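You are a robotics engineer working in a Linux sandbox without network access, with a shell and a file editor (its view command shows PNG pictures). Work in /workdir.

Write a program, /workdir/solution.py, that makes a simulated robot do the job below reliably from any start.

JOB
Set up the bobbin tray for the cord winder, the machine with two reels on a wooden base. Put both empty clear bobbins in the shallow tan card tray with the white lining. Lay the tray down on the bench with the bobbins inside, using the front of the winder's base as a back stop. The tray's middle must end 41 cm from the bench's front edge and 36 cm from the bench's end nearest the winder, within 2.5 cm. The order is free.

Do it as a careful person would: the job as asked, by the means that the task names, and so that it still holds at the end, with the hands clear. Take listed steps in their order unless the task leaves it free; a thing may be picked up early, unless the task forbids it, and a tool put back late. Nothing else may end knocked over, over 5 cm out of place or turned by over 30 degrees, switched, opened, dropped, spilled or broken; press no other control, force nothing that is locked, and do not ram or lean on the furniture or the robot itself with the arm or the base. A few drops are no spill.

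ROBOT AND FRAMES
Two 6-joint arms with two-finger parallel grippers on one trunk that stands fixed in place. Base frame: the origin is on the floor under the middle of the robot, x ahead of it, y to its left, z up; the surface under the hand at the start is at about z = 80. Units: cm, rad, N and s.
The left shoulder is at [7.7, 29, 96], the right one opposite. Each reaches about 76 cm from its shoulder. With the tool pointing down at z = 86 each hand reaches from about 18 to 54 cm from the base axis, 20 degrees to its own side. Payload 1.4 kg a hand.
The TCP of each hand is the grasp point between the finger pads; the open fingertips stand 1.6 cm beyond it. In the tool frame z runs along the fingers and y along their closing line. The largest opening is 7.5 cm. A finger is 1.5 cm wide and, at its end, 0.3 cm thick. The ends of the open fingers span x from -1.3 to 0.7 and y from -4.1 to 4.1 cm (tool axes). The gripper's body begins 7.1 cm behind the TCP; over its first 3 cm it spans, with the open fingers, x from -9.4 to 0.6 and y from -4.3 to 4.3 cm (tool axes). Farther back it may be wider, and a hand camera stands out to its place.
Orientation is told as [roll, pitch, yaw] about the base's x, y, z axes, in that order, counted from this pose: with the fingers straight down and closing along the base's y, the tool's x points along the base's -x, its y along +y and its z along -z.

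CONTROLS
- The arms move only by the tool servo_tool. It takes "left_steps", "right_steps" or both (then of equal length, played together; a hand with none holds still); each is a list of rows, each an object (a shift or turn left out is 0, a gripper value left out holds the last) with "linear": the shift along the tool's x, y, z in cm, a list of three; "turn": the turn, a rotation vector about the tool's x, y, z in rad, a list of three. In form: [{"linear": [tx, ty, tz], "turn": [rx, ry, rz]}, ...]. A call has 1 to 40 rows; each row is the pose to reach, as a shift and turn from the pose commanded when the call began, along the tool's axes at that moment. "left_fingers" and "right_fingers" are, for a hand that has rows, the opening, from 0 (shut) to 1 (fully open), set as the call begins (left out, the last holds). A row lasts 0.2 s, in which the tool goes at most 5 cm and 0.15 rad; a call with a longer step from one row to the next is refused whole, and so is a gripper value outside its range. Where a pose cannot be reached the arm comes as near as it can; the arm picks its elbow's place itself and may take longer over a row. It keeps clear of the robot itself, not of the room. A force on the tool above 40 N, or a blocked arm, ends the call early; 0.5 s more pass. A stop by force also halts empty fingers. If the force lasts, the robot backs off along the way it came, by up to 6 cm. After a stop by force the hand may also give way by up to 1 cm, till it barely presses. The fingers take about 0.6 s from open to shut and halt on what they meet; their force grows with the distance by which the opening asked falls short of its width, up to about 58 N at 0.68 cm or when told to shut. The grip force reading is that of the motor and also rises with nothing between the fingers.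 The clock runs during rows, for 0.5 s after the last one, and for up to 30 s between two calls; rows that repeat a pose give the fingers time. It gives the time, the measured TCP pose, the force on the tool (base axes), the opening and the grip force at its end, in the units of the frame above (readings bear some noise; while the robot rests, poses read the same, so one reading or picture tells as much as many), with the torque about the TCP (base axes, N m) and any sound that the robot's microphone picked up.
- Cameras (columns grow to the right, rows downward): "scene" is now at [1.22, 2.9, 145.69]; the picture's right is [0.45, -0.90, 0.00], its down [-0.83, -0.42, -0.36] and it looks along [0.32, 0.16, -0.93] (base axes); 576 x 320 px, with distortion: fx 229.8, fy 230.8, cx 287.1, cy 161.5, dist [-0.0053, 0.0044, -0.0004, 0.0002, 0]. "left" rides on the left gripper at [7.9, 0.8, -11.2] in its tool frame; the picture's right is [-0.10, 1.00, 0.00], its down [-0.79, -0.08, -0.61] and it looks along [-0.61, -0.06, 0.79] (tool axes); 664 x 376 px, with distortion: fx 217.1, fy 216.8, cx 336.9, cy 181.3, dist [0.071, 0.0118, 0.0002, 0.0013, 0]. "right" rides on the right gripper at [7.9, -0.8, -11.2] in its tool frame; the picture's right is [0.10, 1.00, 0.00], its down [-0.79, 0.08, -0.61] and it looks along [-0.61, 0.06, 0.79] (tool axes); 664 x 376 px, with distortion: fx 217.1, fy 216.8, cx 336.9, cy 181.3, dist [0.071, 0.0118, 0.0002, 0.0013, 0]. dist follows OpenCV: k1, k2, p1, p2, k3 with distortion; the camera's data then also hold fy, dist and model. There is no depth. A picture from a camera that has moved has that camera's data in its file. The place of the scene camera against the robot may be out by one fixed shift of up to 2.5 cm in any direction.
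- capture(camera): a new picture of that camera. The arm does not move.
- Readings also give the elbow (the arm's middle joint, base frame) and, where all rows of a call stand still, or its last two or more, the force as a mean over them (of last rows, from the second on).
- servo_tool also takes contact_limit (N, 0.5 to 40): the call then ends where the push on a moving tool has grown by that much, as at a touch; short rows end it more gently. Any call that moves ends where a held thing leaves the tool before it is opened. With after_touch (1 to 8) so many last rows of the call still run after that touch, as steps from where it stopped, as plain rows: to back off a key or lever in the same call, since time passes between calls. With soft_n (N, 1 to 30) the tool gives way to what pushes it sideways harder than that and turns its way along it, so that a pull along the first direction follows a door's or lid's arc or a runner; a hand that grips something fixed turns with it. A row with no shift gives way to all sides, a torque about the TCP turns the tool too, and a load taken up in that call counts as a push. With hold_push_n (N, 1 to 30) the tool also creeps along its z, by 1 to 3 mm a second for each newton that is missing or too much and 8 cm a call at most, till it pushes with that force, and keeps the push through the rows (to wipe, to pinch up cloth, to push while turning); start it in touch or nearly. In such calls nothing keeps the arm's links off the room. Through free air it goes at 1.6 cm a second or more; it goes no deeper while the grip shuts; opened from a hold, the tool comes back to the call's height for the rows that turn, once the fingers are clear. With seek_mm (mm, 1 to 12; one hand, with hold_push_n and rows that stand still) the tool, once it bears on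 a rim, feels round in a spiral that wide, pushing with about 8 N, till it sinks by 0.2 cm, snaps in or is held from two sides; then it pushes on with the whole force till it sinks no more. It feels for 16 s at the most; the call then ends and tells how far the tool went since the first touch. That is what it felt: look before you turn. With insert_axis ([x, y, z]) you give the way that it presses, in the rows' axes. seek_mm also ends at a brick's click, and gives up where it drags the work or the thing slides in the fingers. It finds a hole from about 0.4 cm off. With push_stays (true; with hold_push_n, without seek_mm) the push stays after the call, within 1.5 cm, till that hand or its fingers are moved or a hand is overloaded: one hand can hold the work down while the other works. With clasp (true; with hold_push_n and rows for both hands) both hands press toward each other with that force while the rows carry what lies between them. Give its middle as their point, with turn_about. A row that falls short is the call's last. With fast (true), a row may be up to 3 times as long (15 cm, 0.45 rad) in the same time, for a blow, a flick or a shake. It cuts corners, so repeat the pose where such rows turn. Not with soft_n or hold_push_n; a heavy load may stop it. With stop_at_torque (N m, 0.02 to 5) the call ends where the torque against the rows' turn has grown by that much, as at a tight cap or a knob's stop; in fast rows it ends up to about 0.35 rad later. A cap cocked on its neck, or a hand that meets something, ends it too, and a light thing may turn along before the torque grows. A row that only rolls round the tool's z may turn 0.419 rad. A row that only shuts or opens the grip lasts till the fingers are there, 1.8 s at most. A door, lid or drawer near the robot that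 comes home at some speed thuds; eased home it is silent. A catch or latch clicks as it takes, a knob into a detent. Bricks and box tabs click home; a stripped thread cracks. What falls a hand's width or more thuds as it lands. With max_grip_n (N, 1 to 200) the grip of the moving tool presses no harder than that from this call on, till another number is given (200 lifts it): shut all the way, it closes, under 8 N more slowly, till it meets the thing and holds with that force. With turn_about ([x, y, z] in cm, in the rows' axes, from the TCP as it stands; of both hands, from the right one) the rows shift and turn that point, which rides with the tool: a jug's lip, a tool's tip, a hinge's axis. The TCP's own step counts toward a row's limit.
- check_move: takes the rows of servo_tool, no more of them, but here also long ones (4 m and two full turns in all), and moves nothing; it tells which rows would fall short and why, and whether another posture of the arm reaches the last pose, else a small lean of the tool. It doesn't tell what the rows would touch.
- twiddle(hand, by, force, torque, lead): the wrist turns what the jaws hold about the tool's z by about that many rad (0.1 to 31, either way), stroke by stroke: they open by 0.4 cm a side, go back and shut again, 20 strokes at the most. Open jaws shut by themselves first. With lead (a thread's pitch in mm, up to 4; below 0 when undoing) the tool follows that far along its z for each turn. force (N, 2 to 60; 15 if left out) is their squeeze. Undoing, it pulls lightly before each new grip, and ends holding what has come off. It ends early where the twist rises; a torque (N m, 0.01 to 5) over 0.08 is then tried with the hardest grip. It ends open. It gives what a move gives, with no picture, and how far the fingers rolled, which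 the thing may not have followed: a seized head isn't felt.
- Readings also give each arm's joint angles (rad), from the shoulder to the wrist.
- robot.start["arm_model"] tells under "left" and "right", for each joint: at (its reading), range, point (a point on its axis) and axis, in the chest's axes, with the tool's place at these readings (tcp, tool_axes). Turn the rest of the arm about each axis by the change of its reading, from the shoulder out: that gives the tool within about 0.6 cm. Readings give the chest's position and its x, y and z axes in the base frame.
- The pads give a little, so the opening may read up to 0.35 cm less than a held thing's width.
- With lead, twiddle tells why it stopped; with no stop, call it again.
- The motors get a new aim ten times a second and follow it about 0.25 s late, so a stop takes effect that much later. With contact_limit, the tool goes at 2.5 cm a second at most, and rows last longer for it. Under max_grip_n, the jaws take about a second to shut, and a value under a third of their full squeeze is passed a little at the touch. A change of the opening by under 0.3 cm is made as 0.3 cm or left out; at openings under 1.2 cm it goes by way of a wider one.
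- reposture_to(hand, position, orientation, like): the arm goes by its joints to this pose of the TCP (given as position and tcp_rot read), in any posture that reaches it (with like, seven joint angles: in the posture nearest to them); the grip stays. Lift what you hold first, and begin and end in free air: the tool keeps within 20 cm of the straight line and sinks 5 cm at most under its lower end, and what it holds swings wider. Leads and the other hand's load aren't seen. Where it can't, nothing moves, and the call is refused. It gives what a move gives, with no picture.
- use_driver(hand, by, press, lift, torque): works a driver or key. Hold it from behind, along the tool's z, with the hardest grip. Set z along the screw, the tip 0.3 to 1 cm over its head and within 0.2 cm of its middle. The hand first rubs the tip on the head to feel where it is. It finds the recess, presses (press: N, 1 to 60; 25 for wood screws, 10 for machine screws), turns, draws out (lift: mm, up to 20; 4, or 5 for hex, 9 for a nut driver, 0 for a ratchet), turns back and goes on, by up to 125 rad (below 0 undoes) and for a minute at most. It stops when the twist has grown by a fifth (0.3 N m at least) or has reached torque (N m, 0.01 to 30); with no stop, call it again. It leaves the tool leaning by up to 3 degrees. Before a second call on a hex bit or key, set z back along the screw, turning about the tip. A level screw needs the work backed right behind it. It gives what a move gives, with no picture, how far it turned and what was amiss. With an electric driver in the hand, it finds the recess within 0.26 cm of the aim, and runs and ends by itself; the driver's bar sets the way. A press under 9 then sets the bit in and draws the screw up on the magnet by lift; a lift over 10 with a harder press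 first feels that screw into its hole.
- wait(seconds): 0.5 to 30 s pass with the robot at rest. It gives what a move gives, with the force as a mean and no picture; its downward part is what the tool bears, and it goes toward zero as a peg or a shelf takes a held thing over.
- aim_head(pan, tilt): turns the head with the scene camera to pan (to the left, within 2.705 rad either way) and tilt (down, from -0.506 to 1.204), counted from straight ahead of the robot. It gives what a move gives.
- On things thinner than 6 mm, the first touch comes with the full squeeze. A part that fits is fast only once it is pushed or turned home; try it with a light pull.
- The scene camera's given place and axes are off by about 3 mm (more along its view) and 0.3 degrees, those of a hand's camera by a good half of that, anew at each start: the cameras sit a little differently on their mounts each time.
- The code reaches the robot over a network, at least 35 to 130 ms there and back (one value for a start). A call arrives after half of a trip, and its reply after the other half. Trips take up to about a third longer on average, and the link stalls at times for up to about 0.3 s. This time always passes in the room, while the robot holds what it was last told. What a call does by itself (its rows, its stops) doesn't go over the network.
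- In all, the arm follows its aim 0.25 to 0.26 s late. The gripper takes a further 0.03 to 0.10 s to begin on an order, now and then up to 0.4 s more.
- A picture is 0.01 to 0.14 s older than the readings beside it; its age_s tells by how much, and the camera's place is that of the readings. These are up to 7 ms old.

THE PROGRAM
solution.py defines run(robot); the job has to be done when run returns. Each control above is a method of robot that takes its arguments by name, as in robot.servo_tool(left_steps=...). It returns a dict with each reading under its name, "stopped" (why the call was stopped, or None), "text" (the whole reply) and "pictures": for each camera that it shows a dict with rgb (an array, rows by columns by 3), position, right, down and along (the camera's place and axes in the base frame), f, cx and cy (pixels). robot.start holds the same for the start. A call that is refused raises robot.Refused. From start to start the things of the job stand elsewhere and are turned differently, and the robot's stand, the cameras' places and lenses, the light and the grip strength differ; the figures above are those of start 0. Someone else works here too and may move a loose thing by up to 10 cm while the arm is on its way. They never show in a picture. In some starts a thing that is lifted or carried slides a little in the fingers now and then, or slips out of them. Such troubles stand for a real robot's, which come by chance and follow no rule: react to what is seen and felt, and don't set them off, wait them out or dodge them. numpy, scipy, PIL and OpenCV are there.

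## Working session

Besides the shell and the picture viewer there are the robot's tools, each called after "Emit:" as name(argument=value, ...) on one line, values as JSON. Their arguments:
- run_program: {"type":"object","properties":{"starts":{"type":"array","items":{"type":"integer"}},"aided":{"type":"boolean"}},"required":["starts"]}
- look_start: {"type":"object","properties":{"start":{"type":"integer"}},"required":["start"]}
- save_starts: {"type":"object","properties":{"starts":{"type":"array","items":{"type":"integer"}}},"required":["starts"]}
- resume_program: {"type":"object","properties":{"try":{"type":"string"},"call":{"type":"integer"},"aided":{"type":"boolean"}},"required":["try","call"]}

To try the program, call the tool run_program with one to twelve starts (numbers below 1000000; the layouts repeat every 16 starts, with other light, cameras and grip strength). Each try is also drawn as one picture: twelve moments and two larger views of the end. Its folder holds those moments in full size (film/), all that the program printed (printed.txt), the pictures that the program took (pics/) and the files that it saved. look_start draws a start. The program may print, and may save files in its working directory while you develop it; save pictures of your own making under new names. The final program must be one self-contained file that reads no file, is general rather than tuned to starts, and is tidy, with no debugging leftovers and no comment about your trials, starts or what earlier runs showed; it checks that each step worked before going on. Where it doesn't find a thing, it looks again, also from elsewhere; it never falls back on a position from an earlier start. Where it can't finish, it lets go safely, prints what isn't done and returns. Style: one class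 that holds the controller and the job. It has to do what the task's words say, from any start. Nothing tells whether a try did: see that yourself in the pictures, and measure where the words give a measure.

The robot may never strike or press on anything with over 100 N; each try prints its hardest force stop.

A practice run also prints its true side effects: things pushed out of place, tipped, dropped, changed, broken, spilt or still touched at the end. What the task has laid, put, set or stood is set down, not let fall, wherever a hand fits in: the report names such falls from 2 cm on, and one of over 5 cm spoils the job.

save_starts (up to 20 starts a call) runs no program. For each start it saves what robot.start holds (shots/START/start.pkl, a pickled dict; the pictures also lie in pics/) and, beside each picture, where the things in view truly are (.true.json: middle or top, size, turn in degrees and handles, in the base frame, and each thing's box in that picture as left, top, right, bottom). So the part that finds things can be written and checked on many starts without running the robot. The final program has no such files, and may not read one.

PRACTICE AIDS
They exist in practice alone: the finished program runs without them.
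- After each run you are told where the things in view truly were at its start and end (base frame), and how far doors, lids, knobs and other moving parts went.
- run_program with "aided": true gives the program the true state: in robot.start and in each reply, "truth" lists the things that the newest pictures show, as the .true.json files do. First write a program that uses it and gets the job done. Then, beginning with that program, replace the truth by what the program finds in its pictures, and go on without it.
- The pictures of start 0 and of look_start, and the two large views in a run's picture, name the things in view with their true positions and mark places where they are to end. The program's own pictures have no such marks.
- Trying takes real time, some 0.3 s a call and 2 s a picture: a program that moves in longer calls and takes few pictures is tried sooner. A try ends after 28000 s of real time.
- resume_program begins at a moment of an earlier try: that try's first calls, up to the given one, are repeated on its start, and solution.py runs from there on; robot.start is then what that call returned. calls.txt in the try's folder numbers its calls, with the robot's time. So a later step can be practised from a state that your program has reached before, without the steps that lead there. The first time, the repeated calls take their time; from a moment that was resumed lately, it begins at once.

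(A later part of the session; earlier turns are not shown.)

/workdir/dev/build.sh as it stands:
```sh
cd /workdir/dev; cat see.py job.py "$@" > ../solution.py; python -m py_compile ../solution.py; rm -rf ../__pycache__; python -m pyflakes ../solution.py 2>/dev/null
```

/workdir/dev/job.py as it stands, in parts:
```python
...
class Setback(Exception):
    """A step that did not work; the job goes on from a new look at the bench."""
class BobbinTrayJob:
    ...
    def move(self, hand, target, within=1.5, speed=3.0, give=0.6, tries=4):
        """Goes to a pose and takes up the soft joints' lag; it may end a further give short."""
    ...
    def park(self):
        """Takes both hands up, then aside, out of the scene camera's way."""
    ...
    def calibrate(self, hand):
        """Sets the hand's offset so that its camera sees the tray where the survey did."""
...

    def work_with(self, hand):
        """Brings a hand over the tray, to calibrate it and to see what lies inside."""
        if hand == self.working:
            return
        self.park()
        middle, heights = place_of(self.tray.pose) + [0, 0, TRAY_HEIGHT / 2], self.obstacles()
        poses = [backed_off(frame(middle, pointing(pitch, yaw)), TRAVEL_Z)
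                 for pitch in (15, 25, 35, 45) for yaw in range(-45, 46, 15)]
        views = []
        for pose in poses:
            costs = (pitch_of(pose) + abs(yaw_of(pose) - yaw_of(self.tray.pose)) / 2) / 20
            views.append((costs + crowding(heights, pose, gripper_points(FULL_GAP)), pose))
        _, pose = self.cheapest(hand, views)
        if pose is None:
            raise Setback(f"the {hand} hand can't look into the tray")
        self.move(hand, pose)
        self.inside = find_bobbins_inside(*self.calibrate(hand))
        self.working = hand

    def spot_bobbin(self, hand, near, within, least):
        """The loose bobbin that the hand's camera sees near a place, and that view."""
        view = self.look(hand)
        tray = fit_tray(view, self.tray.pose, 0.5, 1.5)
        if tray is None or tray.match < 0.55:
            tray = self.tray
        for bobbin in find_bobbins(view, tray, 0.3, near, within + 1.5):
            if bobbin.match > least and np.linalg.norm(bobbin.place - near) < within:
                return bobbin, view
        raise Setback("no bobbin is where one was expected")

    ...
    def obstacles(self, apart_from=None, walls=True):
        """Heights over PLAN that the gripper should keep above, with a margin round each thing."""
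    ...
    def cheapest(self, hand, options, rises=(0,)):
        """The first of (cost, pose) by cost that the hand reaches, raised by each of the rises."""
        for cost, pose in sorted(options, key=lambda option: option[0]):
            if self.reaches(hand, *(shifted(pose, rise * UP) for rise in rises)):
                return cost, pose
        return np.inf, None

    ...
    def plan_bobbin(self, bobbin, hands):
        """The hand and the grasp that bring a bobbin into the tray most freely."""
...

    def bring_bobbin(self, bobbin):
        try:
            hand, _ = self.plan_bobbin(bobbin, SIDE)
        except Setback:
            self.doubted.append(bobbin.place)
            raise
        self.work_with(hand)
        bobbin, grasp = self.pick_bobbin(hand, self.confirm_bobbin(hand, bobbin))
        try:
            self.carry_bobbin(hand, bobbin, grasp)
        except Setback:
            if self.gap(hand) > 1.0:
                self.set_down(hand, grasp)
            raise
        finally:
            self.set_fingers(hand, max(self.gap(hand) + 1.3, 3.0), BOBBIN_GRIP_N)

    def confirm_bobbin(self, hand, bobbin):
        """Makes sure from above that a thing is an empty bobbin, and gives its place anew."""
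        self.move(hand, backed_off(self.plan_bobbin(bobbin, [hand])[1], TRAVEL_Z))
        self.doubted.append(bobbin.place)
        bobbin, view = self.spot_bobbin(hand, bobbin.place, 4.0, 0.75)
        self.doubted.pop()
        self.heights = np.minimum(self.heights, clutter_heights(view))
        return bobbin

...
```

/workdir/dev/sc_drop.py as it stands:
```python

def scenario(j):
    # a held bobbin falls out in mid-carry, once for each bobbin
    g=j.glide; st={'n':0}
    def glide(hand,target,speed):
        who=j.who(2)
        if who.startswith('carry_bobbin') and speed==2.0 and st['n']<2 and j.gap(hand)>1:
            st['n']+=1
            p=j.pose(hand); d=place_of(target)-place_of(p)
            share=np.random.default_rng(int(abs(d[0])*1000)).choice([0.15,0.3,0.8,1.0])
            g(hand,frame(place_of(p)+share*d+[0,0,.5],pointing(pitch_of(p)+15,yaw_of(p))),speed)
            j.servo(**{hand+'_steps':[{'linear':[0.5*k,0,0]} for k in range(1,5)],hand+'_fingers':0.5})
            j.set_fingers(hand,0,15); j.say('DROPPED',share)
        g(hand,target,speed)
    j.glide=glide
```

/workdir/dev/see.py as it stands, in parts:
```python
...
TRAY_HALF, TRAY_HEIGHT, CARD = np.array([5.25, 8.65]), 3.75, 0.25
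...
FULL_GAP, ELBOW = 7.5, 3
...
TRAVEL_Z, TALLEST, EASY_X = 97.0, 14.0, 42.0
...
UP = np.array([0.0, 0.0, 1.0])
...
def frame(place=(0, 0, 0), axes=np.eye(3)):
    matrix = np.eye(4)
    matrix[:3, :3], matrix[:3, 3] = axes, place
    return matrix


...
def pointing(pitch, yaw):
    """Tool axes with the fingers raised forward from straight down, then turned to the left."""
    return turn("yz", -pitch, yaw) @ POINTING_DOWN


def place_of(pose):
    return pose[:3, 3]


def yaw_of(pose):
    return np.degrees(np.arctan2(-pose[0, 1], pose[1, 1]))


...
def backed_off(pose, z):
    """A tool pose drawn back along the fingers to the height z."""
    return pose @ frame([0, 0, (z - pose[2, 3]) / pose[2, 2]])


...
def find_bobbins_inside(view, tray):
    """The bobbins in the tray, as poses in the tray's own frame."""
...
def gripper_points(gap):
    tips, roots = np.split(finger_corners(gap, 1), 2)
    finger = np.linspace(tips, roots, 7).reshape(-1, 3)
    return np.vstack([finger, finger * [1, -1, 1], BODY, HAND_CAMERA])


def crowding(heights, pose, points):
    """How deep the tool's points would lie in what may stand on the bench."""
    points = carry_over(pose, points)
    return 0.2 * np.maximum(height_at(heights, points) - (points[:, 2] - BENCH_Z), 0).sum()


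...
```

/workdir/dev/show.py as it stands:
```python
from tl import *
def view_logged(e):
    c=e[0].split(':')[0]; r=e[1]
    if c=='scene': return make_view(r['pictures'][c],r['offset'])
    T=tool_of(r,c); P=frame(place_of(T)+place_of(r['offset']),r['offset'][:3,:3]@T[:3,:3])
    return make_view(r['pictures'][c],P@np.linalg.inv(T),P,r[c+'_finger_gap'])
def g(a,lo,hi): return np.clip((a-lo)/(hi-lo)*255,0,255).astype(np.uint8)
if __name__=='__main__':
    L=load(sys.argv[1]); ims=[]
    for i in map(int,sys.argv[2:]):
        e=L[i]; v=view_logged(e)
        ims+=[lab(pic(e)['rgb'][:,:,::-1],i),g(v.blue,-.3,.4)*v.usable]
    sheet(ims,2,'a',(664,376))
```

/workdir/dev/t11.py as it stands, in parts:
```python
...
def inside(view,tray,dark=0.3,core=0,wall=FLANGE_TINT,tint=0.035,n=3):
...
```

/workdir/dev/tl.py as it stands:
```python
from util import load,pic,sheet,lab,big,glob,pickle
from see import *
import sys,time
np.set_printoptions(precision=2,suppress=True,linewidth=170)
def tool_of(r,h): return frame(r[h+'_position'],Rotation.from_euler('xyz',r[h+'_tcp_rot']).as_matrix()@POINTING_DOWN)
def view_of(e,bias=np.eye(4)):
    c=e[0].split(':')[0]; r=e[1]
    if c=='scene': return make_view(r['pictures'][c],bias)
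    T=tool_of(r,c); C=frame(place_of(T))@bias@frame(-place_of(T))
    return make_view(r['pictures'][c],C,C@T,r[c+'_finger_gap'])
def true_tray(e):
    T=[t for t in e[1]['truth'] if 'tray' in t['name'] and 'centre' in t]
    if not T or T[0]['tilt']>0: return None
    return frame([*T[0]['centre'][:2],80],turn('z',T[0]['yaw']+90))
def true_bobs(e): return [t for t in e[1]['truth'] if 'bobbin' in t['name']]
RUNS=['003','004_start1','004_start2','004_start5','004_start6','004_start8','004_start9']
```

View /workdir/v/a.png

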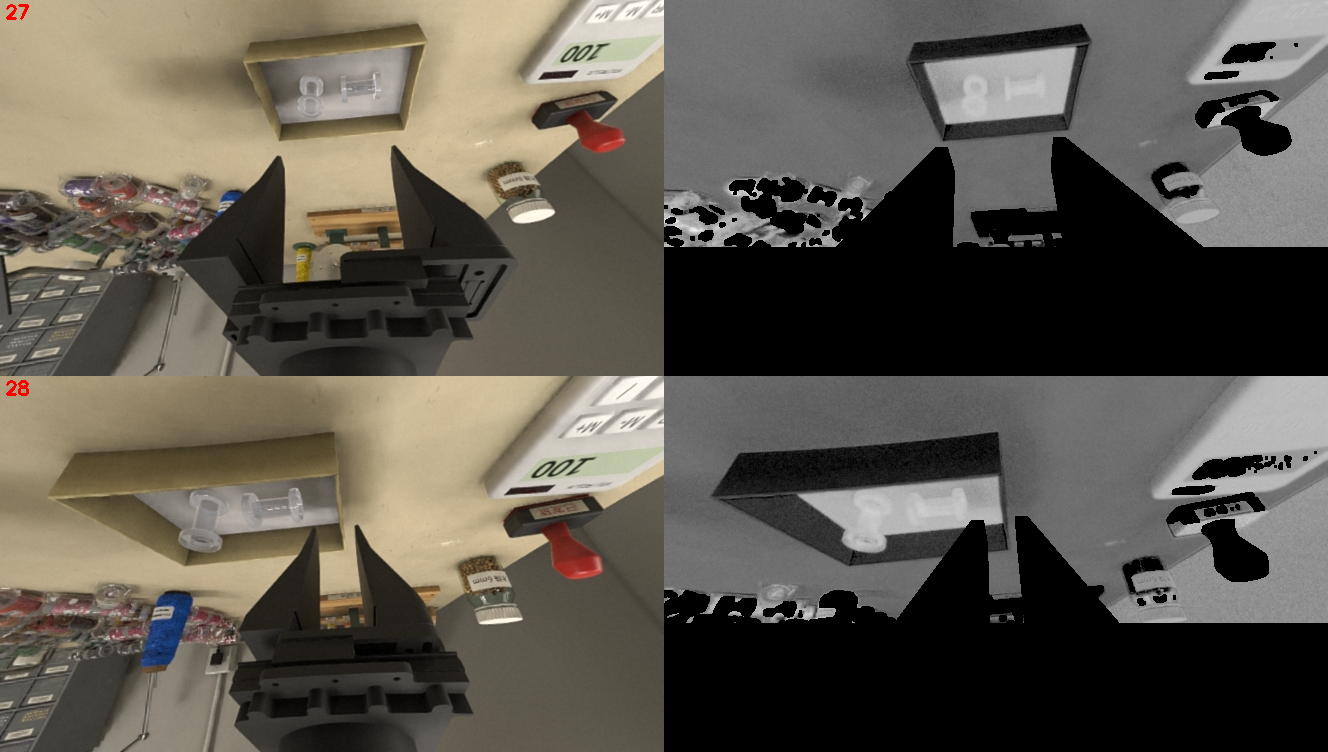

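```bash
cd /workdir/dev; python show.py 013_start10 33 34; sed -n 95,100p ../runs/013_start13/calls.txt; cat sc_chk.py; cat kin.py | head -40
```

```text
95 122.5 s check_move
96 122.6 s check_move
97 122.8 s check_move
98 122.8 s check_move
99 126.6 s servo_tool
100 127.6 s servo_tool

def scenario(j):
    def chk(h,target):
        step=np.linalg.inv(j.pose_as_read(h))@target
        t=_time.time(); r=j.robot.check_move(**{h+'_steps':[{'linear':place_of(step).tolist(),'turn':Rotation.from_matrix(step[:3,:3]).as_rotvec().tolist()}]})
        return r,_time.time()-t
    def go():
        j.park()
        r,t=chk('left',frame([31.3,5.2,82.6],pointing(45,0))); j.say(t,{k:v for k,v in r.items() if k!='pictures'})
        r,t=chk('left',frame([36,5.2,82.6],pointing(45,0))); j.say(t,{k:v for k,v in r.items() if k!='pictures'})
        r,t=chk('left',frame([86,5.2,82.6],pointing(45,0))); j.say(t,r['text'])
        ok=chk('left',frame([40,10,90],pointing(25,0)))[0]['text']
        for pitch in (15,25,35,45):
            for y in (20,12,4,-4,-12):
                row=''
                for x in range(19,40,3):
                    P=frame([x,y,82.6],pointing(pitch,0)); r,t=chk('left',P)
                    row+=('.' if 'short' not in r['text'] or r['text']==ok else 'X')+('.' if j.reaches('left',P) else 'm')+' '
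                j.say(pitch,y,row)
    j.run=go
from util import *
from scipy.optimize import least_squares
R0=np.diag([-1.,1,-1])
def rot(rpy): return Rot.from_euler('xyz',rpy).as_matrix()@R0
def fk(m,q,pts=False):
    R=np.eye(3); t=np.zeros(3); P=[]
    for a,p,ax,qq in zip(m['at'],m['point'],m['axis'],q):
        ax=np.array(ax); p=np.array(p)
        P.append(R@p+t+[0,0,96])
        if np.linalg.norm(ax)<0.5: continue
        Ri=Rot.from_rotvec(ax/np.linalg.norm(ax)*(qq-a)).as_matrix()
        t=R@(p-Ri@p)+t; R=R@Ri
    out=(R@np.array(m['tool_axes']).T, R@np.array(m['tcp'])+t+[0,0,96])
    return out+(np.array(P),) if pts else out
def ik(m,R,t,q0=None):
    idx=[0,1,3,4,5,6]; rg=np.array(m['range'])[idx]
    def full(x):
        q=np.zeros(7); q[idx]=x; return q
    def f(x):
        Rr,tt=fk(m,full(x)); return np.r_[tt-t,20*Rot.from_matrix(Rr@R.T).as_rotvec()]
    x0=np.clip(np.array(m['at'] if q0 is None else q0)[idx],rg[:,0]+1e-3,rg[:,1]-1e-3)
    r=least_squares(f,x0,bounds=(rg[:,0],rg[:,1]))
    return full(r.x),np.linalg.norm(r.fun)
if __name__=='__main__':
    d=start(0); M=d['arm_model']
    print(fk(M['left'],M['left']['at']), rot(d['left_tcp_rot']))
    np.set_printoptions(precision=2,suppress=True)
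    for y in (2.6,12.6):
      for x in (44,50,55,61,66,71):
        for pitch in (0,-10,-20,-30,-40):
            q,e=ik(M['left'],rot([0,np.radians(pitch),0]),np.array([x,y,84.]))
            if e<0.05: print(y,x,pitch,q,round(e,2))
```

View /workdir/v/a.png

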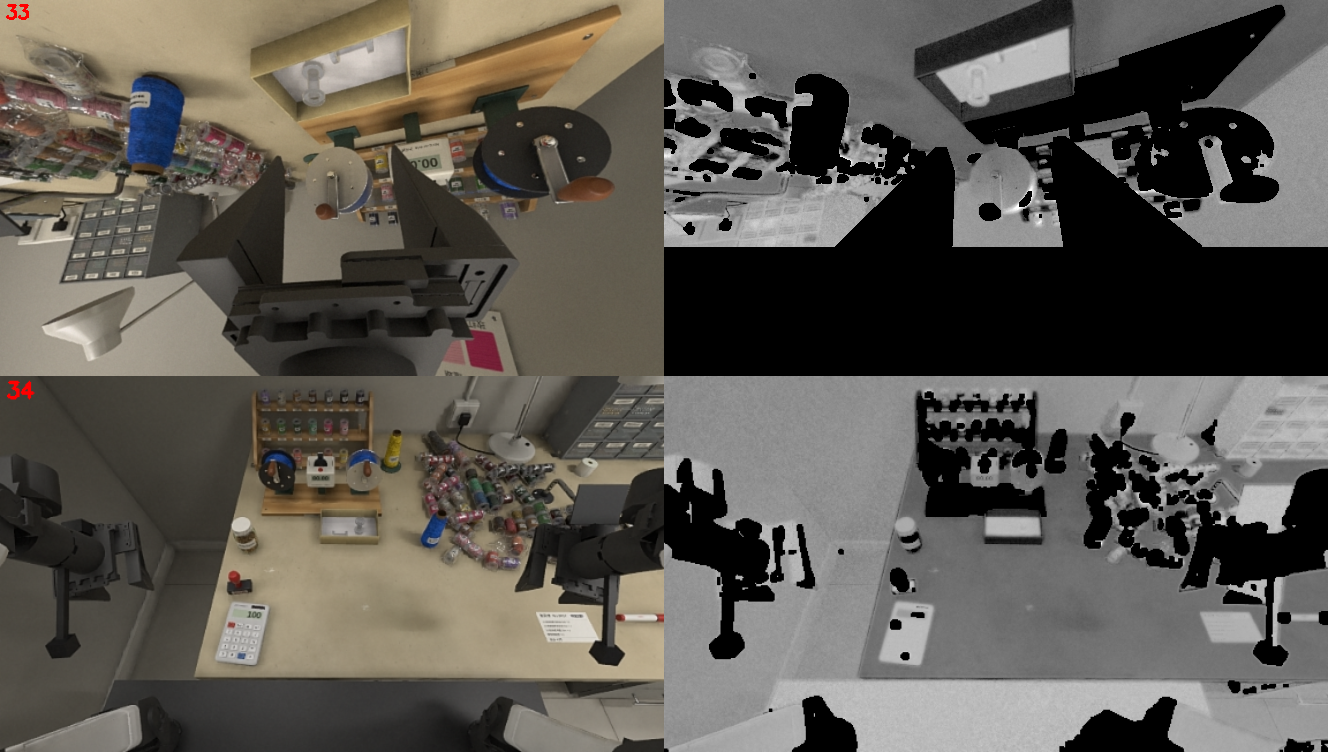

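```bash
cd /workdir/dev; cp job.py job_v2.py; cp see.py see_v2.py
python - <<'E'
s=open('job.py').read()
old=s[s.index("    def work_with(self, hand):"):s.index("    def spot_bobbin(")]
new='''    def hover(self, hand, place, yaw):
        """Brings a hand to the height where it travels, pointing at a place at about that yaw."""
        heights, options = self.obstacles(), []
        for pitch, more in product((15, 25, 35, 45), range(-60, 61, 15)):
            pose = backed_off(frame(place, pointing(pitch, yaw + more)), TRAVEL_Z)
            options.append(((pitch + abs(more) / 2) / 20
                            + crowding(heights, pose, gripper_points(FULL_GAP)), pose))
        _, pose = self.cheapest(hand, options)
        if pose is None:
            raise Setback(f"the {hand} hand can't look down on a thing")
        self.move(hand, pose)

    def work_with(self, hand):
        """Brings a hand over the tray, to calibrate it and to see what lies inside."""
        if hand != self.working:
            self.park()
            self.hover(hand, place_of(self.tray.pose) + TRAY_HEIGHT / 2 * UP,
                       np.clip(yaw_of(self.tray.pose), -30, 30))
            self.inside = find_bobbins_inside(*self.calibrate(hand))
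            self.working = hand

'''
s=s.replace(old,new)
s=s.replace('''    def bring_bobbin(self, bobbin):
        try:
''','''    def bring_bobbin(self, bobbin):
        self.park()
        try:
''')
s=s.replace('''        self.move(hand, backed_off(self.plan_bobbin(bobbin, [hand])[1], TRAVEL_Z))
        self.doubted.append(bobbin.place)
''','''        self.doubted.append(bobbin.place)
        _, grasp = self.plan_bobbin(bobbin, [hand])
        self.hover(hand, place_of(grasp), yaw_of(grasp))
''')
open('job.py','w').write(s)
E
sh build.sh hook.py sc_drop.py; awk 'length>100{print FILENAME": "FNR": "length}' see.py job.py
```

```text
see.py: 170: 101
see.py: 464: 104
see.py: 535: 103
see.py: 537: 101
job.py: 113: 102
job.py: 191: 105
job.py: 292: 101
job.py: 313: 103
job.py: 404: 101
```

Emit:
run_program(starts=[13,14,15], aided=true)

```text
start 13: the program ran to its end; ended at 224 s after 179 calls; force stops 0; side effects: none; picture: runs/014_start13/film.png
truly, at the start (base frame, cm): empty bobbin middle [46.7, -24.2, 82.2], turned -45.0 degrees; kraft sample tray top [38.2, -3.0, 80.2], turned -90.0 degrees; empty bobbin middle [49.9, 15.9, 82.2], turned 91.0 degrees; kraft sample tray middle [38.2, -3.0, 81.9], turned -90.0 degrees; packing bench middle [68.8, -70.0, 40.0], turned -90.0 degrees; calculator middle [33.0, 20.0, 81.0], turned -96.0 degrees; order card middle [35.0, -60.0, 80.0], turned -90.0 degrees; rubber stamp middle [45.0, 23.0, 83.9], turned -82.0 degrees; wrapped lilac spool middle [52.7, -50.9, 81.4], turned 174.0 degrees; wrapped coral spool middle [53.8, -46.4, 81.4], turned 72.0 degrees; bead jar lid middle [59.0, 23.0, 88.9], turned -80.0 degrees; wrapped ivory spool middle [55.4, -35.7, 81.4], turned 46.0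 degrees; bead jar middle [59.0, 23.0, 84.6], turned -80.0 degrees; blossom twin pack middle [58.5, -41.1, 81.4], turned -52.0 degrees; wrapped dusky rose spool middle [54.9, -64.2, 81.5], turned -17.0 degrees; clear pack of orange cord middle [58.7, -53.6, 81.5], turned -90.0 degrees
truly, at the end (base frame, cm): empty bobbin middle [65.0, -10.3, 82.5], turned -44.0 degrees; kraft sample tray top [65.1, -7.4, 80.2], turned -91.0 degrees; empty bobbin middle [65.4, -4.7, 82.5], turned 91.0 degrees; kraft sample tray middle [65.1, -7.4, 81.9], turned -91.0 degrees; packing bench middle [68.8, -70.0, 40.0], turned -90.0 degrees; calculator middle [33.0, 20.0, 81.0], turned -96.0 degrees; rubber stamp middle [45.0, 23.0, 83.9], turned -82.0 degrees; order card middle [35.0, -60.0, 80.0], turned -90.0 degrees; wrapped ivory spool middle [55.4, -35.7, 81.4], turned 46.0 degrees; wrapped coral spool middle [53.8, -46.4, 81.4], turned 72.0 degrees; wrapped lilac spool middle [52.7, -50.9, 81.4], turned 174.0 degrees; blue cord cone middle [60.5, -30.0, 86.2], turned -90.0 degrees; bead jar lid middle [59.0, 23.0, 88.9], turned -80.0 degrees; blossom twin pack middle [58.5, -41.1, 81.4], turned -52.0 degrees; bead jar middle [59.0, 23.0, 84.6], turned -80.0 degrees; clear pack of orange cord middle [58.7, -53.6, 81.5], turned -90.0 degrees
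truly, parts that move: counter reset button slides from 0 (shut) to 2 (open) mm: -0 at the start, -0 to -0 on the way, -0 at the end; supply reel crank turns from 0 (shut) to 360 (open) degrees: 0 at the start, 0 to 0 on the way, 0 at the end; winder crank turns from 0 (shut) to 360 (open) degrees: 0 at the start, 0 to 0 on the way, 0 at the end
Setback: the left hand doesn't hold what it should (gap 0.0 cm).
Setback: no bobbin is where one was expected.
Setback: the right hand doesn't hold what it should (gap 0.0 cm).
Done: both bobbins are in the tray, 1.2 cm from the asked place.

start 14: the program ran to its end; ended at 247 s after 188 calls; force stops 0; side effects: none; picture: runs/014_start14/film.png
truly, at the start (base frame, cm): empty bobbin middle [48.9, -13.9, 82.2], turned -42.0 degrees; kraft sample tray top [42.7, 0.4, 80.2], turned -90.0 degrees; kraft sample tray middle [42.7, 0.4, 81.9], turned -90.0 degrees; packing bench middle [68.8, -60.0, 40.0], turned -90.0 degrees; order card middle [35.0, -50.0, 80.0], turned -90.0 degrees; calculator middle [33.0, 30.0, 81.0], turned -96.0 degrees; rubber stamp middle [45.0, 33.0, 83.9], turned -82.0 degrees; wrapped lilac spool middle [52.7, -40.9, 81.4], turned 174.0 degrees; wrapped coral spool middle [53.8, -36.4, 81.4], turned 72.0 degrees; marker pen middle [37.0, -70.0, 80.9], turned -90.0 degrees; wrapped dusky rose spool middle [54.9, -54.2, 81.5], turned -17.0 degrees; clear pack of orange cord middle [58.7, -43.6, 81.5], turned -90.0 degrees; bead jar middle [59.0, 33.0, 84.6], turned -80.0 degrees; wrapped ivory spool middle [55.4, -25.7, 81.4], turned 46.0 degrees; blossom twin pack middle [58.5, -31.1, 81.4], turned -52.0 degrees; wrapped plum spool middle [59.6, -55.4, 81.5],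 turned -111.0 degrees
truly, at the end (base frame, cm): empty bobbin middle [66.3, 0.4, 81.7], turned 0.0 degrees; kraft sample tray top [64.9, 3.5, 80.2], turned -90.0 degrees; empty bobbin middle [66.8, 8.9, 81.7], turned -7.0 degrees; kraft sample tray middle [65.0, 3.5, 81.9], turned -90.0 degrees; packing bench middle [68.8, -60.0, 40.0], turned -90.0 degrees; calculator middle [33.0, 30.0, 81.0], turned -96.0 degrees; order card middle [35.0, -50.0, 80.0], turned -90.0 degrees; rubber stamp middle [45.0, 33.0, 83.9], turned -82.0 degrees; wrapped lilac spool middle [52.7, -40.9, 81.4], turned 174.0 degrees; wrapped coral spool middle [53.8, -36.4, 81.4], turned 72.0 degrees; bead jar lid middle [59.0, 33.0, 88.9], turned -80.0 degrees; wrapped ivory spool middle [55.4, -25.7, 81.4], turned 46.0 degrees; bead jar middle [59.0, 33.0, 84.6], turned -80.0 degrees; blossom twin pack middle [58.5, -31.1, 81.4], turned -52.0 degrees; clear pack of orange cord middle [58.7, -43.6, 81.5], turned -90.0 degrees; wrapped dusky rose spool middle [54.9, -54.2, 81.5], turned -17.0 degrees
truly, parts that move: winder crank turns from 0 (shut) to 360 (open) degrees: 0 at the start, 0 to 0 on the way, 0 at the end; counter reset button slides from 0 (shut) to 2 (open) mm: -0 at the start, -0 to -0 on the way, -0 at the end; supply reel crank turns from 0 (shut) to 360 (open) degrees: 0 at the start, 0 to 0 on the way, 0 at the end
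Setback: no bobbin is where one was expected.
Setback: the right hand doesn't hold what it should (gap 0.0 cm).
Setback: the left hand doesn't hold what it should (gap 0.0 cm).
Done: both bobbins are in the tray, 1.2 cm from the asked place.

start 15: the program ran to its end; ended at 527 s after 406 calls; force stops 0; side effects: none; picture: runs/014_start15/film.png
truly, at the start (base frame, cm): empty bobbin middle [47.5, -11.7, 82.2], turned -88.0 degrees; kraft sample tray top [41.5, 2.0, 80.2], turned -90.0 degrees; empty bobbin middle [50.9, 6.4, 82.2], turned 179.0 degrees; kraft sample tray middle [41.5, 2.0, 81.9], turned -90.0 degrees; packing bench middle [68.8, -65.0, 40.0], turned -90.0 degrees; order card middle [35.0, -55.0, 80.0], turned -90.0 degrees; calculator middle [33.0, 25.0, 81.0], turned -96.0 degrees; wrapped lilac spool middle [52.7, -45.8, 81.4], turned 174.0 degrees; rubber stamp middle [45.0, 28.0, 83.9], turned -82.0 degrees; wrapped coral spool middle [53.8, -41.4, 81.4], turned 72.0 degrees; marker pen middle [37.0, -75.0, 80.9], turned -90.0 degrees; wrapped dusky rose spool middle [54.9, -59.2, 81.5], turned -17.0 degrees; wrapped ivory spool middle [55.4, -30.6, 81.4], turned 46.0 degrees; clear pack of orange cord middle [58.7, -48.6, 81.5], turned -90.0 degrees; blossom twin pack middle [58.5, -36.1, 81.4], turned -52.0 degrees; wrapped plum spool middle [59.6, -60.4, 81.5], turned -111.0 degrees
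truly, at the end (base frame, cm): empty bobbin middle [67.5, -6.3, 82.5], turned -89.0 degrees; kraft sample tray top [65.1, -1.7, 80.2], turned -90.0 degrees; empty bobbin middle [67.8, 1.3, 81.7], turned 0.0 degrees; kraft sample tray middle [65.2, -1.7, 81.9], turned -90.0 degrees; packing bench middle [68.8, -65.0, 40.0], turned -90.0 degrees; calculator middle [33.0, 25.0, 81.0], turned -96.0 degrees; rubber stamp middle [45.0, 28.0, 83.9], turned -82.0 degrees; order card middle [35.0, -55.0, 80.0], turned -90.0 degrees; wrapped coral spool middle [53.8, -41.4, 81.4], turned 72.0 degrees; wrapped lilac spool middle [52.7, -45.8, 81.4], turned 174.0 degrees; wrapped ivory spool middle [55.4, -30.6, 81.4], turned 46.0 degrees; bead jar lid middle [59.0, 28.0, 88.9], turned -80.0 degrees; blossom twin pack middle [58.5, -36.1, 81.4], turned -52.0 degrees; bead jar middle [59.0, 28.0, 84.6], turned -80.0 degrees; blue cord cone middle [60.5, -25.0, 86.2], turned -90.0 degrees; clear pack of orange cord middle [58.7, -48.6, 81.5], turned -90.0 degrees
truly, parts that move: counter reset button slides from 0 (shut) to 2 (open) mm: -0 at the start, -0 to -0 on the way, -0 at the end; winder crank turns from 0 (shut) to 360 (open) degrees: 0 at the start, 0 to 0 on the way, 0 at the end; supply reel crank turns from 0 (shut) to 360 (open) degrees: 0 at the start, 0 to 0 on the way, 0 at the end; left cone cupboard door turns from 0 (shut) to 108 (open) degrees: 0 at the start, 0 to 0 on the way, 0 at the end
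Setback: the left hand doesn't hold what it should (gap 0.0 cm).
Setback: the right hand doesn't hold what it should (gap 0.0 cm).
Setback: no bobbin is where one was expected.
Setback: no bobbin is where one was expected.
Setback: no bobbin is where one was expected.
Setback: no bobbin is where one was expected.
Setback: no bobbin is where one was expected.
Setback: no bobbin is where one was expected.
Not done: 1 of the 2 bobbins seen in the tray.
```

```bash
cd /workdir; cut -c1-220 runs/014_start15/trace.txt | grep "look\b\|SURVEY\|INSIDE\|SETBACK\|SPOT\|DROP\|CAL" | grep -v "search_bob" | head -120
```

```text
   8.6 look 0 scene look_around<survey bobbin[ 47.5 -11.7  82.2]y-88.0t0 bobbin[50.9  6.4 82.2]y179.0t0 tray[41.5  2.  81.9]y-90.0t0
   8.6 SURVEY tray [40.24  0.75 80.  ] -0.2 m0.72 stop [64.08 -2.46 80.  ] goal [63.01 -2.45 80.  ] [49.79  5.04 82.2 ]S m0.92 [ 46.23 -12.94  82.2 ]S m0.92
  15.4 look 1 left calibrate<calibrate bobbin[ 47.5 -11.7  82.2]y-88.0t0 bobbin[50.9  6.4 82.2]y179.0t0 tray[41.5  2.  81.9]y-90.0t0
  15.4 CAL left [-1.14 -0.79  0.4 ] [-0.47  0.24 -2.07] m0.71
  15.4 INSIDE
  17.8 look 2 left spot_bobbin<spot_bobbin bobbin[ 47.5 -11.7  82.2]y-88.0t0 bobbin[50.9  6.4 82.2]y179.0t0 tray[41.5  2.  81.9]y-90.0t0
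  17.8 SPOT [50.04  5.27 82.02]S m0.92
  22.6 look 3 left spot_bobbin<spot_bobbin bobbin[ 47.5 -11.7  82.2]y-88.0t0 bobbin[50.9  6.4 82.2]y179.0t0 tray[41.5  2.  81.9]y-90.0t0
  22.6 SPOT [50.16  5.46 82.2 ]S m0.90
  26.8 look 4 left spot_bobbin<spot_bobbin bobbin[ 47.5 -11.7  82.2]y-88.0t0 bobbin[50.9  6.4 82.2]y179.0t0 tray[41.5  2.  81.9]y-90.0t0
  26.8 SPOT [50.37  5.53 82.28]S m0.83
  41.5 DROPPED 0.3
  43.2 SETBACK the left hand doesn't hold what it should (gap 0.0 cm)
  52.7 look 5 scene look_around<survey bobbin[ 47.5 -11.7  82.2]y-88.0t0 bobbin[54.6  4.3 81.5]y-108.0t90 tray[41.5  2.  81.9]y-90.0t0
  52.7 SURVEY tray [40.24  0.76 80.  ] -0.2 m0.73 stop [64.08 -2.46 80.  ] goal [63.01 -2.45 80.  ] [ 46.25 -12.96  82.2 ]S m0.92 [53.42  2.96 81.44]L74 m0.82 [ 54.21 -32.03  81.46]L45 m0.64
  57.9 look 6 right calibrate<calibrate bobbin[ 47.5 -11.7  82.2]y-88.0t0 bobbin[54.6  4.3 81.5]y-108.0t90 tray[41.5  2.  81.9]y-90.0t0
  57.9 CAL right [-0.51 -1.67  0.43] [-2.89  1.88 -4.19] m0.77
  57.9 INSIDE
  60.4 look 7 right spot_bobbin<spot_bobbin bobbin[ 47.5 -11.7  82.2]y-88.0t0 bobbin[54.6  4.3 81.5]y-108.0t90 tray[41.5  2.  81.9]y-90.0t0
  60.4 SPOT [ 47.38 -13.2   82.12]S m0.92
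  64.9 look 8 right spot_bobbin<spot_bobbin bobbin[ 47.5 -11.7  82.2]y-88.0t0 bobbin[54.6  4.3 81.5]y-108.0t90 tray[41.5  2.  81.9]y-90.0t0
  64.9 SPOT [ 47.36 -13.03  82.19]S m0.92
  68.3 look 9 right spot_bobbin<spot_bobbin bobbin[ 47.5 -11.7  82.2]y-88.0t0 bobbin[54.6  4.3 81.5]y-108.0t90 tray[41.5  2.  81.9]y-90.0t0
  68.3 SPOT [ 47.25 -12.78  82.47]S m0.90
  85.7 DROPPED 0.8
  87.4 SETBACK the right hand doesn't hold what it should (gap 0.0 cm)
  96.9 look 10 scene look_around<survey bobbin[43.9 -2.5 82.5]y-89.0t0 bobbin[54.6  4.3 81.5]y-108.0t90 tray[41.5  2.  81.9]y-90.0t0
  96.9 SURVEY tray [40.24  0.76 80.  ] -0.2 m0.68 stop [64.08 -2.46 80.  ] goal [63.01 -2.45 80.  ] [53.45  2.93 81.45]L73 m0.82
 102.2 look 11 left calibrate<calibrate bobbin[43.9 -2.5 82.5]y-89.0t0 bobbin[54.6  4.3 81.5]y-108.0t90 tray[41.5  2.  81.9]y-90.0t0
 102.2 CAL left [-1.16 -0.64  0.42] [-0.99  0.21 -2.29] m0.68
 102.2 INSIDE [ 2.6  -4.65  2.45]
 111.5 look 12 right calibrate<calibrate bobbin[43.9 -2.5 82.5]y-89.0t0 bobbin[54.6  4.3 81.5]y-108.0t90 tray[41.5  2.  81.9]y-90.0t0
 111.5 CAL right [-0.55 -1.76  0.31] [-2.7   2.06 -4.25] m0.73
 111.5 INSIDE [ 2.6  -4.65  2.45]
 115.5 look 13 right spot_bobbin<spot_bobbin bobbin[43.9 -2.5 82.5]y-89.0t0 bobbin[54.6  4.3 81.5]y-108.0t90 tray[41.5  2.  81.9]y-90.0t0
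 115.5 SPOT [54.64  3.2  81.44]L71 m0.83
 120.3 look 14 right spot_bobbin<spot_bobbin bobbin[43.9 -2.5 82.5]y-89.0t0 bobbin[54.6  4.3 81.5]y-108.0t90 tray[41.5  2.  81.9]y-90.0t0
 120.3 SPOT [54.45  3.66 82.05]L75 m0.74
 124.0 look 15 right spot_bobbin<spot_bobbin bobbin[43.9 -2.5 82.5]y-89.0t0 bobbin[54.6  4.3 81.5]y-108.0t90 tray[41.5  2.  81.9]y-90.0t0
 124.0 SETBACK no bobbin is where one was expected
 137.1 look 16 scene look_around<survey bobbin[43.9 -2.5 82.5]y-89.0t0 bobbin[54.6  4.3 81.5]y-108.0t90 tray[41.5  2.  81.9]y-90.0t0
 137.1 SURVEY tray [40.24  0.76 80.  ] -0.2 m0.68 stop [64.08 -2.46 80.  ] goal [63.01 -2.45 80.  ] [53.42  2.92 81.45]L74 m0.82
 142.4 look 17 left calibrate<calibrate bobbin[43.9 -2.5 82.5]y-89.0t0 bobbin[54.6  4.3 81.5]y-108.0t90 tray[41.5  2.  81.9]y-90.0t0
 142.4 CAL left [-1.13 -0.57  0.42] [-1.14  0.27 -2.41] m0.67
 142.4 INSIDE [ 2.6  -4.65  2.45]
 151.8 look 18 right calibrate<calibrate bobbin[43.9 -2.5 82.5]y-89.0t0 bobbin[54.6  4.3 81.5]y-108.0t90 tray[41.5  2.  81.9]y-90.0t0
 151.8 CAL right [-0.52 -1.69  0.33] [-2.83  2.07 -4.34] m0.73
 151.8 INSIDE [ 2.6  -4.65  2.45]
 155.9 look 19 right spot_bobbin<spot_bobbin bobbin[43.9 -2.5 82.5]y-89.0t0 bobbin[54.6  4.3 81.5]y-108.0t90 tray[41.5  2.  81.9]y-90.0t0
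 155.9 SPOT [54.71  3.26 81.4 ]L73 m0.84
 160.7 look 20 right spot_bobbin<spot_bobbin bobbin[43.9 -2.5 82.5]y-89.0t0 bobbin[54.6  4.3 81.5]y-108.0t90 tray[41.5  2.  81.9]y-90.0t0
 160.7 SPOT [54.5   3.82 82.06]L75 m0.69
 164.7 look 21 right spot_bobbin<spot_bobbin bobbin[43.9 -2.5 82.5]y-89.0t0 bobbin[54.6  4.3 81.5]y-108.0t90 tray[41.5  2.  81.9]y-90.0t0
 164.7 SETBACK no bobbin is where one was expected
 177.9 look 22 scene look_around<survey bobbin[43.9 -2.5 82.5]y-89.0t0 bobbin[54.6  4.3 81.5]y-108.0t90 tray[41.5  2.  81.9]y-90.0t0
 177.9 SURVEY tray [40.24  0.76 80.  ] -0.2 m0.69 stop [64.08 -2.46 80.  ] goal [63.01 -2.45 80.  ] [53.39  2.94 81.44]L73 m0.81 [ 54.35 -32.17  81.45]L45 m0.61
 183.1 look 23 left calibrate<calibrate bobbin[43.9 -2.5 82.5]y-89.0t0 bobbin[54.6  4.3 81.5]y-108.0t90 tray[41.5  2.  81.9]y-90.0t0
 183.1 CAL left [-1.14 -0.6   0.43] [-0.91  0.17 -2.26] m0.67
 183.1 INSIDE [ 2.6  -4.98  2.45]
 192.5 look 24 right calibrate<calibrate bobbin[43.9 -2.5 82.5]y-89.0t0 bobbin[54.6  4.3 81.5]y-108.0t90 tray[41.5  2.  81.9]y-90.0t0
 192.5 CAL right [-0.56 -1.65  0.36] [-2.87  2.04 -4.32] m0.73
 192.5 INSIDE [ 2.27 -4.65  2.45]
 196.6 look 25 right spot_bobbin<spot_bobbin bobbin[43.9 -2.5 82.5]y-89.0t0 bobbin[54.6  4.3 81.5]y-108.0t90 tray[41.5  2.  81.9]y-90.0t0
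 196.6 SPOT [54.67  3.29 81.4 ]L72 m0.84
 202.8 look 26 right spot_bobbin<spot_bobbin bobbin[43.9 -2.5 82.5]y-89.0t0 bobbin[54.6  4.3 81.5]y-108.0t90 tray[41.5  2.  81.9]y-90.0t0
 202.8 SPOT [54.38  3.74 82.18]L76 m0.72
 206.4 look 27 right spot_bobbin<spot_bobbin bobbin[43.9 -2.5 82.5]y-89.0t0 bobbin[54.6  4.3 81.5]y-108.0t90 tray[41.5  2.  81.9]y-90.0t0
 206.4 SETBACK no bobbin is where one was expected
 219.5 look 28 scene look_around<survey bobbin[43.9 -2.5 82.5]y-89.0t0 bobbin[54.6  4.3 81.5]y-108.0t90 tray[41.5  2.  81.9]y-90.0t0
 219.5 SURVEY tray [40.23  0.76 80.  ] -0.2 m0.68 stop [64.08 -2.46 80.  ] goal [63.01 -2.45 80.  ] [53.41  2.93 81.45]L74 m0.83 [ 54.21 -32.02  81.45]L45 m0.61
 224.9 look 29 left calibrate<calibrate bobbin[43.9 -2.5 82.5]y-89.0t0 bobbin[54.6  4.3 81.5]y-108.0t90 tray[41.5  2.  81.9]y-90.0t0
 224.9 CAL left [-1.15 -0.58  0.4 ] [-1.07  0.22 -2.44] m0.68
 224.9 INSIDE [ 2.6  -4.65  2.45]
 234.3 look 30 right calibrate<calibrate bobbin[43.9 -2.5 82.5]y-89.0t0 bobbin[54.6  4.3 81.5]y-108.0t90 tray[41.5  2.  81.9]y-90.0t0
 234.3 CAL right [-0.54 -1.7   0.31] [-2.79  2.11 -4.31] m0.73
 234.3 INSIDE [ 2.6  -4.65  2.45]
 238.4 look 31 right spot_bobbin<spot_bobbin bobbin[43.9 -2.5 82.5]y-89.0t0 bobbin[54.6  4.3 81.5]y-108.0t90 tray[41.5  2.  81.9]y-90.0t0
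 238.4 SPOT [54.69  3.3  81.39]L71 m0.83
 244.1 look 32 right spot_bobbin<spot_bobbin bobbin[43.9 -2.5 82.5]y-89.0t0 bobbin[54.6  4.3 81.5]y-108.0t90 tray[41.5  2.  81.9]y-90.0t0
 244.1 SPOT [54.37  3.62 82.14]L75 m0.75
 248.1 look 33 right spot_bobbin<spot_bobbin bobbin[43.9 -2.5 82.5]y-89.0t0 bobbin[54.6  4.3 81.5]y-108.0t90 tray[41.5  2.  81.9]y-90.0t0
 248.1 SETBACK no bobbin is where one was expected
 261.3 look 34 scene look_around<survey bobbin[43.9 -2.5 82.5]y-89.0t0 bobbin[54.6  4.3 81.5]y-108.0t90 tray[41.5  2.  81.9]y-90.0t0
 261.3 SURVEY tray [40.24  0.76 80.  ] -0.3 m0.68 stop [64.08 -2.46 80.  ] goal [63.01 -2.45 80.  ] [53.44  2.93 81.45]L74 m0.82 [ 54.21 -32.05  81.45]L45 m0.65
 266.8 look 35 left calibrate<calibrate bobbin[43.9 -2.5 82.5]y-89.0t0 bobbin[54.6  4.3 81.5]y-108.0t90 tray[41.5  2.  81.9]y-90.0t0
 266.8 CAL left [-1.16 -0.58  0.41] [-1.05  0.16 -2.4 ] m0.68
 266.8 INSIDE [ 2.6  -4.65  2.45]
 276.2 look 36 right calibrate<calibrate bobbin[43.9 -2.5 82.5]y-89.0t0 bobbin[54.6  4.3 81.5]y-108.0t90 tray[41.5  2.  81.9]y-90.0t0
 276.2 CAL right [-0.53 -1.67  0.35] [-2.88  2.06 -4.4 ] m0.72
 276.2 INSIDE [ 2.6  -4.65  2.45]
 280.3 look 37 right spot_bobbin<spot_bobbin bobbin[43.9 -2.5 82.5]y-89.0t0 bobbin[54.6  4.3 81.5]y-108.0t90 tray[41.5  2.  81.9]y-90.0t0
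 280.3 SPOT [54.74  3.3  81.38]L72 m0.84
 286.1 look 38 right spot_bobbin<spot_bobbin bobbin[43.9 -2.5 82.5]y-89.0t0 bobbin[54.6  4.3 81.5]y-108.0t90 tray[41.5  2.  81.9]y-90.0t0
 286.1 SPOT [54.44  3.75 82.16]L75 m0.71
 289.6 look 39 right spot_bobbin<spot_bobbin bobbin[43.9 -2.5 82.5]y-89.0t0 bobbin[54.6  4.3 81.5]y-108.0t90 tray[41.5  2.  81.9]y-90.0t0
 289.6 SETBACK no bobbin is where one was expected
 302.8 look 40 scene look_around<survey bobbin[43.9 -2.5 82.5]y-89.0t0 bobbin[54.6  4.3 81.5]y-108.0t90 tray[41.5  2.  81.9]y-90.0t0
 302.8 SURVEY tray [40.23  0.75 80.  ] -0.2 m0.68 stop [64.08 -2.46 80.  ] goal [63.01 -2.45 80.  ] [53.44  2.92 81.45]L74 m0.83 [ 54.29 -32.08  81.46]L46 m0.61
 308.1 look 41 left calibrate<calibrate bobbin[43.9 -2.5 82.5]y-89.0t0 bobbin[54.6  4.3 81.5]y-108.0t90 tray[41.5  2.  81.9]y-90.0t0
 308.1 CAL left [-1.18 -0.6   0.41] [-0.98  0.18 -2.36] m0.67
 308.1 INSIDE [ 2.6  -4.65  2.45]
 317.6 look 42 right calibrate<calibrate bobbin[43.9 -2.5 82.5]y-89.0t0 bobbin[54.6  4.3 81.5]y-108.0t90 tray[41.5  2.  81.9]y-90.0t0
 317.6 CAL right [-0.55 -1.67  0.34] [-2.93  2.06 -4.41] m0.73
 317.6 INSIDE [ 2.6  -4.65  2.45]
 321.9 look 43 right spot_bobbin<spot_bobbin bobbin[43.9 -2.5 82.5]y-89.0t0 bobbin[54.6  4.3 81.5]y-108.0t90 tray[41.5  2.  81.9]y-90.0t0
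 321.9 SPOT [54.58  3.19 81.55]L71 m0.84
 326.4 look 44 right spot_bobbin<spot_bobbin bobbin[43.9 -2.5 82.5]y-89.0t0 bobbin[54.6  4.3 81.5]y-108.0t90 tray[41.5  2.  81.9]y-90.0t0
 326.4 SPOT [54.35  3.47 82.23]L75 m0.79
 329.9 look 45 right spot_bobbin<spot_bobbin bobbin[43.9 -2.5 82.5]y-89.0t0 bobbin[54.6  4.3 81.5]y-108.0t90 tray[41.5  2.  81.9]y-90.0t0
 329.9 SPOT [54.31  4.17 82.33]L76 m0.75
 342.7 look 46 right carry_bobbin<bring_bobbin bobbin[43.9 -2.5 82.5]y-89.0t0 bobbin[40.3  4.5 86.6]y-177.0t91 tray[41.5  2.  81.9]y-90.0t0
 359.9 look 47 scene look_around<survey bobbin[43.9 -2.5 82.5]y-89.0t0 bobbin[40.3  5.  81.7]y179.0t90 tray[41.5  2.  81.9]y-90.0t0
 359.9 SURVEY tray [40.24  0.75 80.  ] -0.3 m0.68 stop [64.08 -2.46 80.  ] goal [63.01 -2.45 80.  ] 
 365.0 look 48 left calibrate<calibrate bobbin[43.9 -2.5 82.5]y-89.0t0 bobbin[40.3  5.  81.7]y179.0t90 tray[41.5  2.  81.9]y-90.0t0
 365.0 CAL left [-1.16 -0.59  0.42] [-1.05  0.2  -2.38] m0.67
 365.0 INSIDE [ 2.93 -4.65  2.45] [-0.97  3.23  1.7 ]
 365.0 INSIDE [ 2.93 -4.65  2.45] [-0.97  3.23  1.7 ]
 369.7 look 49 left calibrate<calibrate bobbin[43.9 -2.5 82.5]y-89.0t0 bobbin[40.3  5.  81.7]y179.0t90 tray[41.5  2.  81.9]y-90.0t0
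 369.7 CAL left [-1.56 -1.24  0.23] [ 1.39 -0.23 -1.12] m0.65
 407.5 look 50 scene look_around<survey bobbin[67.5 -6.3 82.5]y-89.0t0 bobbin[67.8  1.3 81.7]y0.0t90 tray[65.2 -1.7 81.9]y-90.0t0
```

```bash
cd /workdir/dev; cut -c1-220 ../runs/014_start15/trace.txt | awk '$1>110 && $1<127' ; cut -c1-220 ../runs/014_start15/trace.txt | awk '$1>405' | grep "look\b\|INSIDE" | head -5; python show.py 014_start15 14 15 51
```

```text
 111.5   hover<work_with right [36.19  0.77 97.  ] p15 y-0 err [-0.22 -0.19  0.26] 0.9 F [-4.4, -6.0, -2.8] gap 7.5  
 111.5 look 12 right calibrate<calibrate bobbin[43.9 -2.5 82.5]y-89.0t0 bobbin[54.6  4.3 81.5]y-108.0t90 tray[41.5  2.  81.9]y-90.0t0
 111.5 CAL right [-0.55 -1.76  0.31] [-2.7   2.06 -4.25] m0.73
 111.5 INSIDE [ 2.6  -4.65  2.45]
 115.5   hover<confirm_bobbin right [49.83 -2.95 97.  ] p25 y58 err [-0.07  0.18  0.33] 0.7 F [-13.1, -6.0, -5.5] gap 7.5  
 115.5 look 13 right spot_bobbin<spot_bobbin bobbin[43.9 -2.5 82.5]y-89.0t0 bobbin[54.6  4.3 81.5]y-108.0t90 tray[41.5  2.  81.9]y-90.0t0
 115.5 SPOT [54.64  3.2  81.44]L71 m0.83
 118.5   fingers right 6.8 -> 6.8 0.0
 120.3   pick_bobbin<bring_bobbin right [54.64  3.2  87.19] p45 y71 err [-0.14 -0.15 -0.12] 1.1 F [-8.8, -4.2, 0.4] gap 6.8  
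 120.3 look 14 right spot_bobbin<spot_bobbin bobbin[43.9 -2.5 82.5]y-89.0t0 bobbin[54.6  4.3 81.5]y-108.0t90 tray[41.5  2.  81.9]y-90.0t0
 120.3 SPOT [54.45  3.66 82.05]L75 m0.74
 122.9   pick_bobbin<bring_bobbin right [54.45  3.66 82.8 ] p45 y71 err [ 0.34 -0.03  0.37] 1.3 F [1.6, 0.7, 0.9] gap 6.8  
 124.0   pick_bobbin<bring_bobbin right [54.45  3.66 82.8 ] p45 y71 err [0.02 0.06 0.01] 0.2 F [-11.3, -6.6, 1.5] gap 6.8  
 124.0 look 15 right spot_bobbin<spot_bobbin bobbin[43.9 -2.5 82.5]y-89.0t0 bobbin[54.6  4.3 81.5]y-108.0t90 tray[41.5  2.  81.9]y-90.0t0
 124.0 SETBACK no bobbin is where one was expected
 126.2   withdraw<park right [54.07  3.72 84.81] p45 y71 err [-0.18  0.   -1.53] 1.3 F [5.0, 0.6, -2.3] gap 6.8  
 407.5 look 50 scene look_around<survey bobbin[67.5 -6.3 82.5]y-89.0t0 bobbin[67.8  1.3 81.7]y0.0t90 tray[65.2 -1.7 81.9]y-90.0t0
 413.6 look 51 left calibrate<calibrate bobbin[67.5 -6.3 82.5]y-89.0t0 bobbin[67.8  1.3 81.7]y0.0t90 tray[65.2 -1.7 81.9]y-90.0t0
 413.6 INSIDE [ 2.27 -4.65  2.45]
 420.6 look 52 scene look_around<search_bobbin bobbin[67.5 -6.3 82.5]y-89.0t0 bobbin[67.8  1.3 81.7]y0.0t90 tray[65.2 -1.7 81.9]y-90.0t0
 423.9 look 53 scene look_around<search_bobbin bobbin[67.5 -6.3 82.5]y-89.0t0 bobbin[67.8  1.3 81.7]y0.0t90 tray[65.2 -1.7 81.9]y-90.0t0
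```

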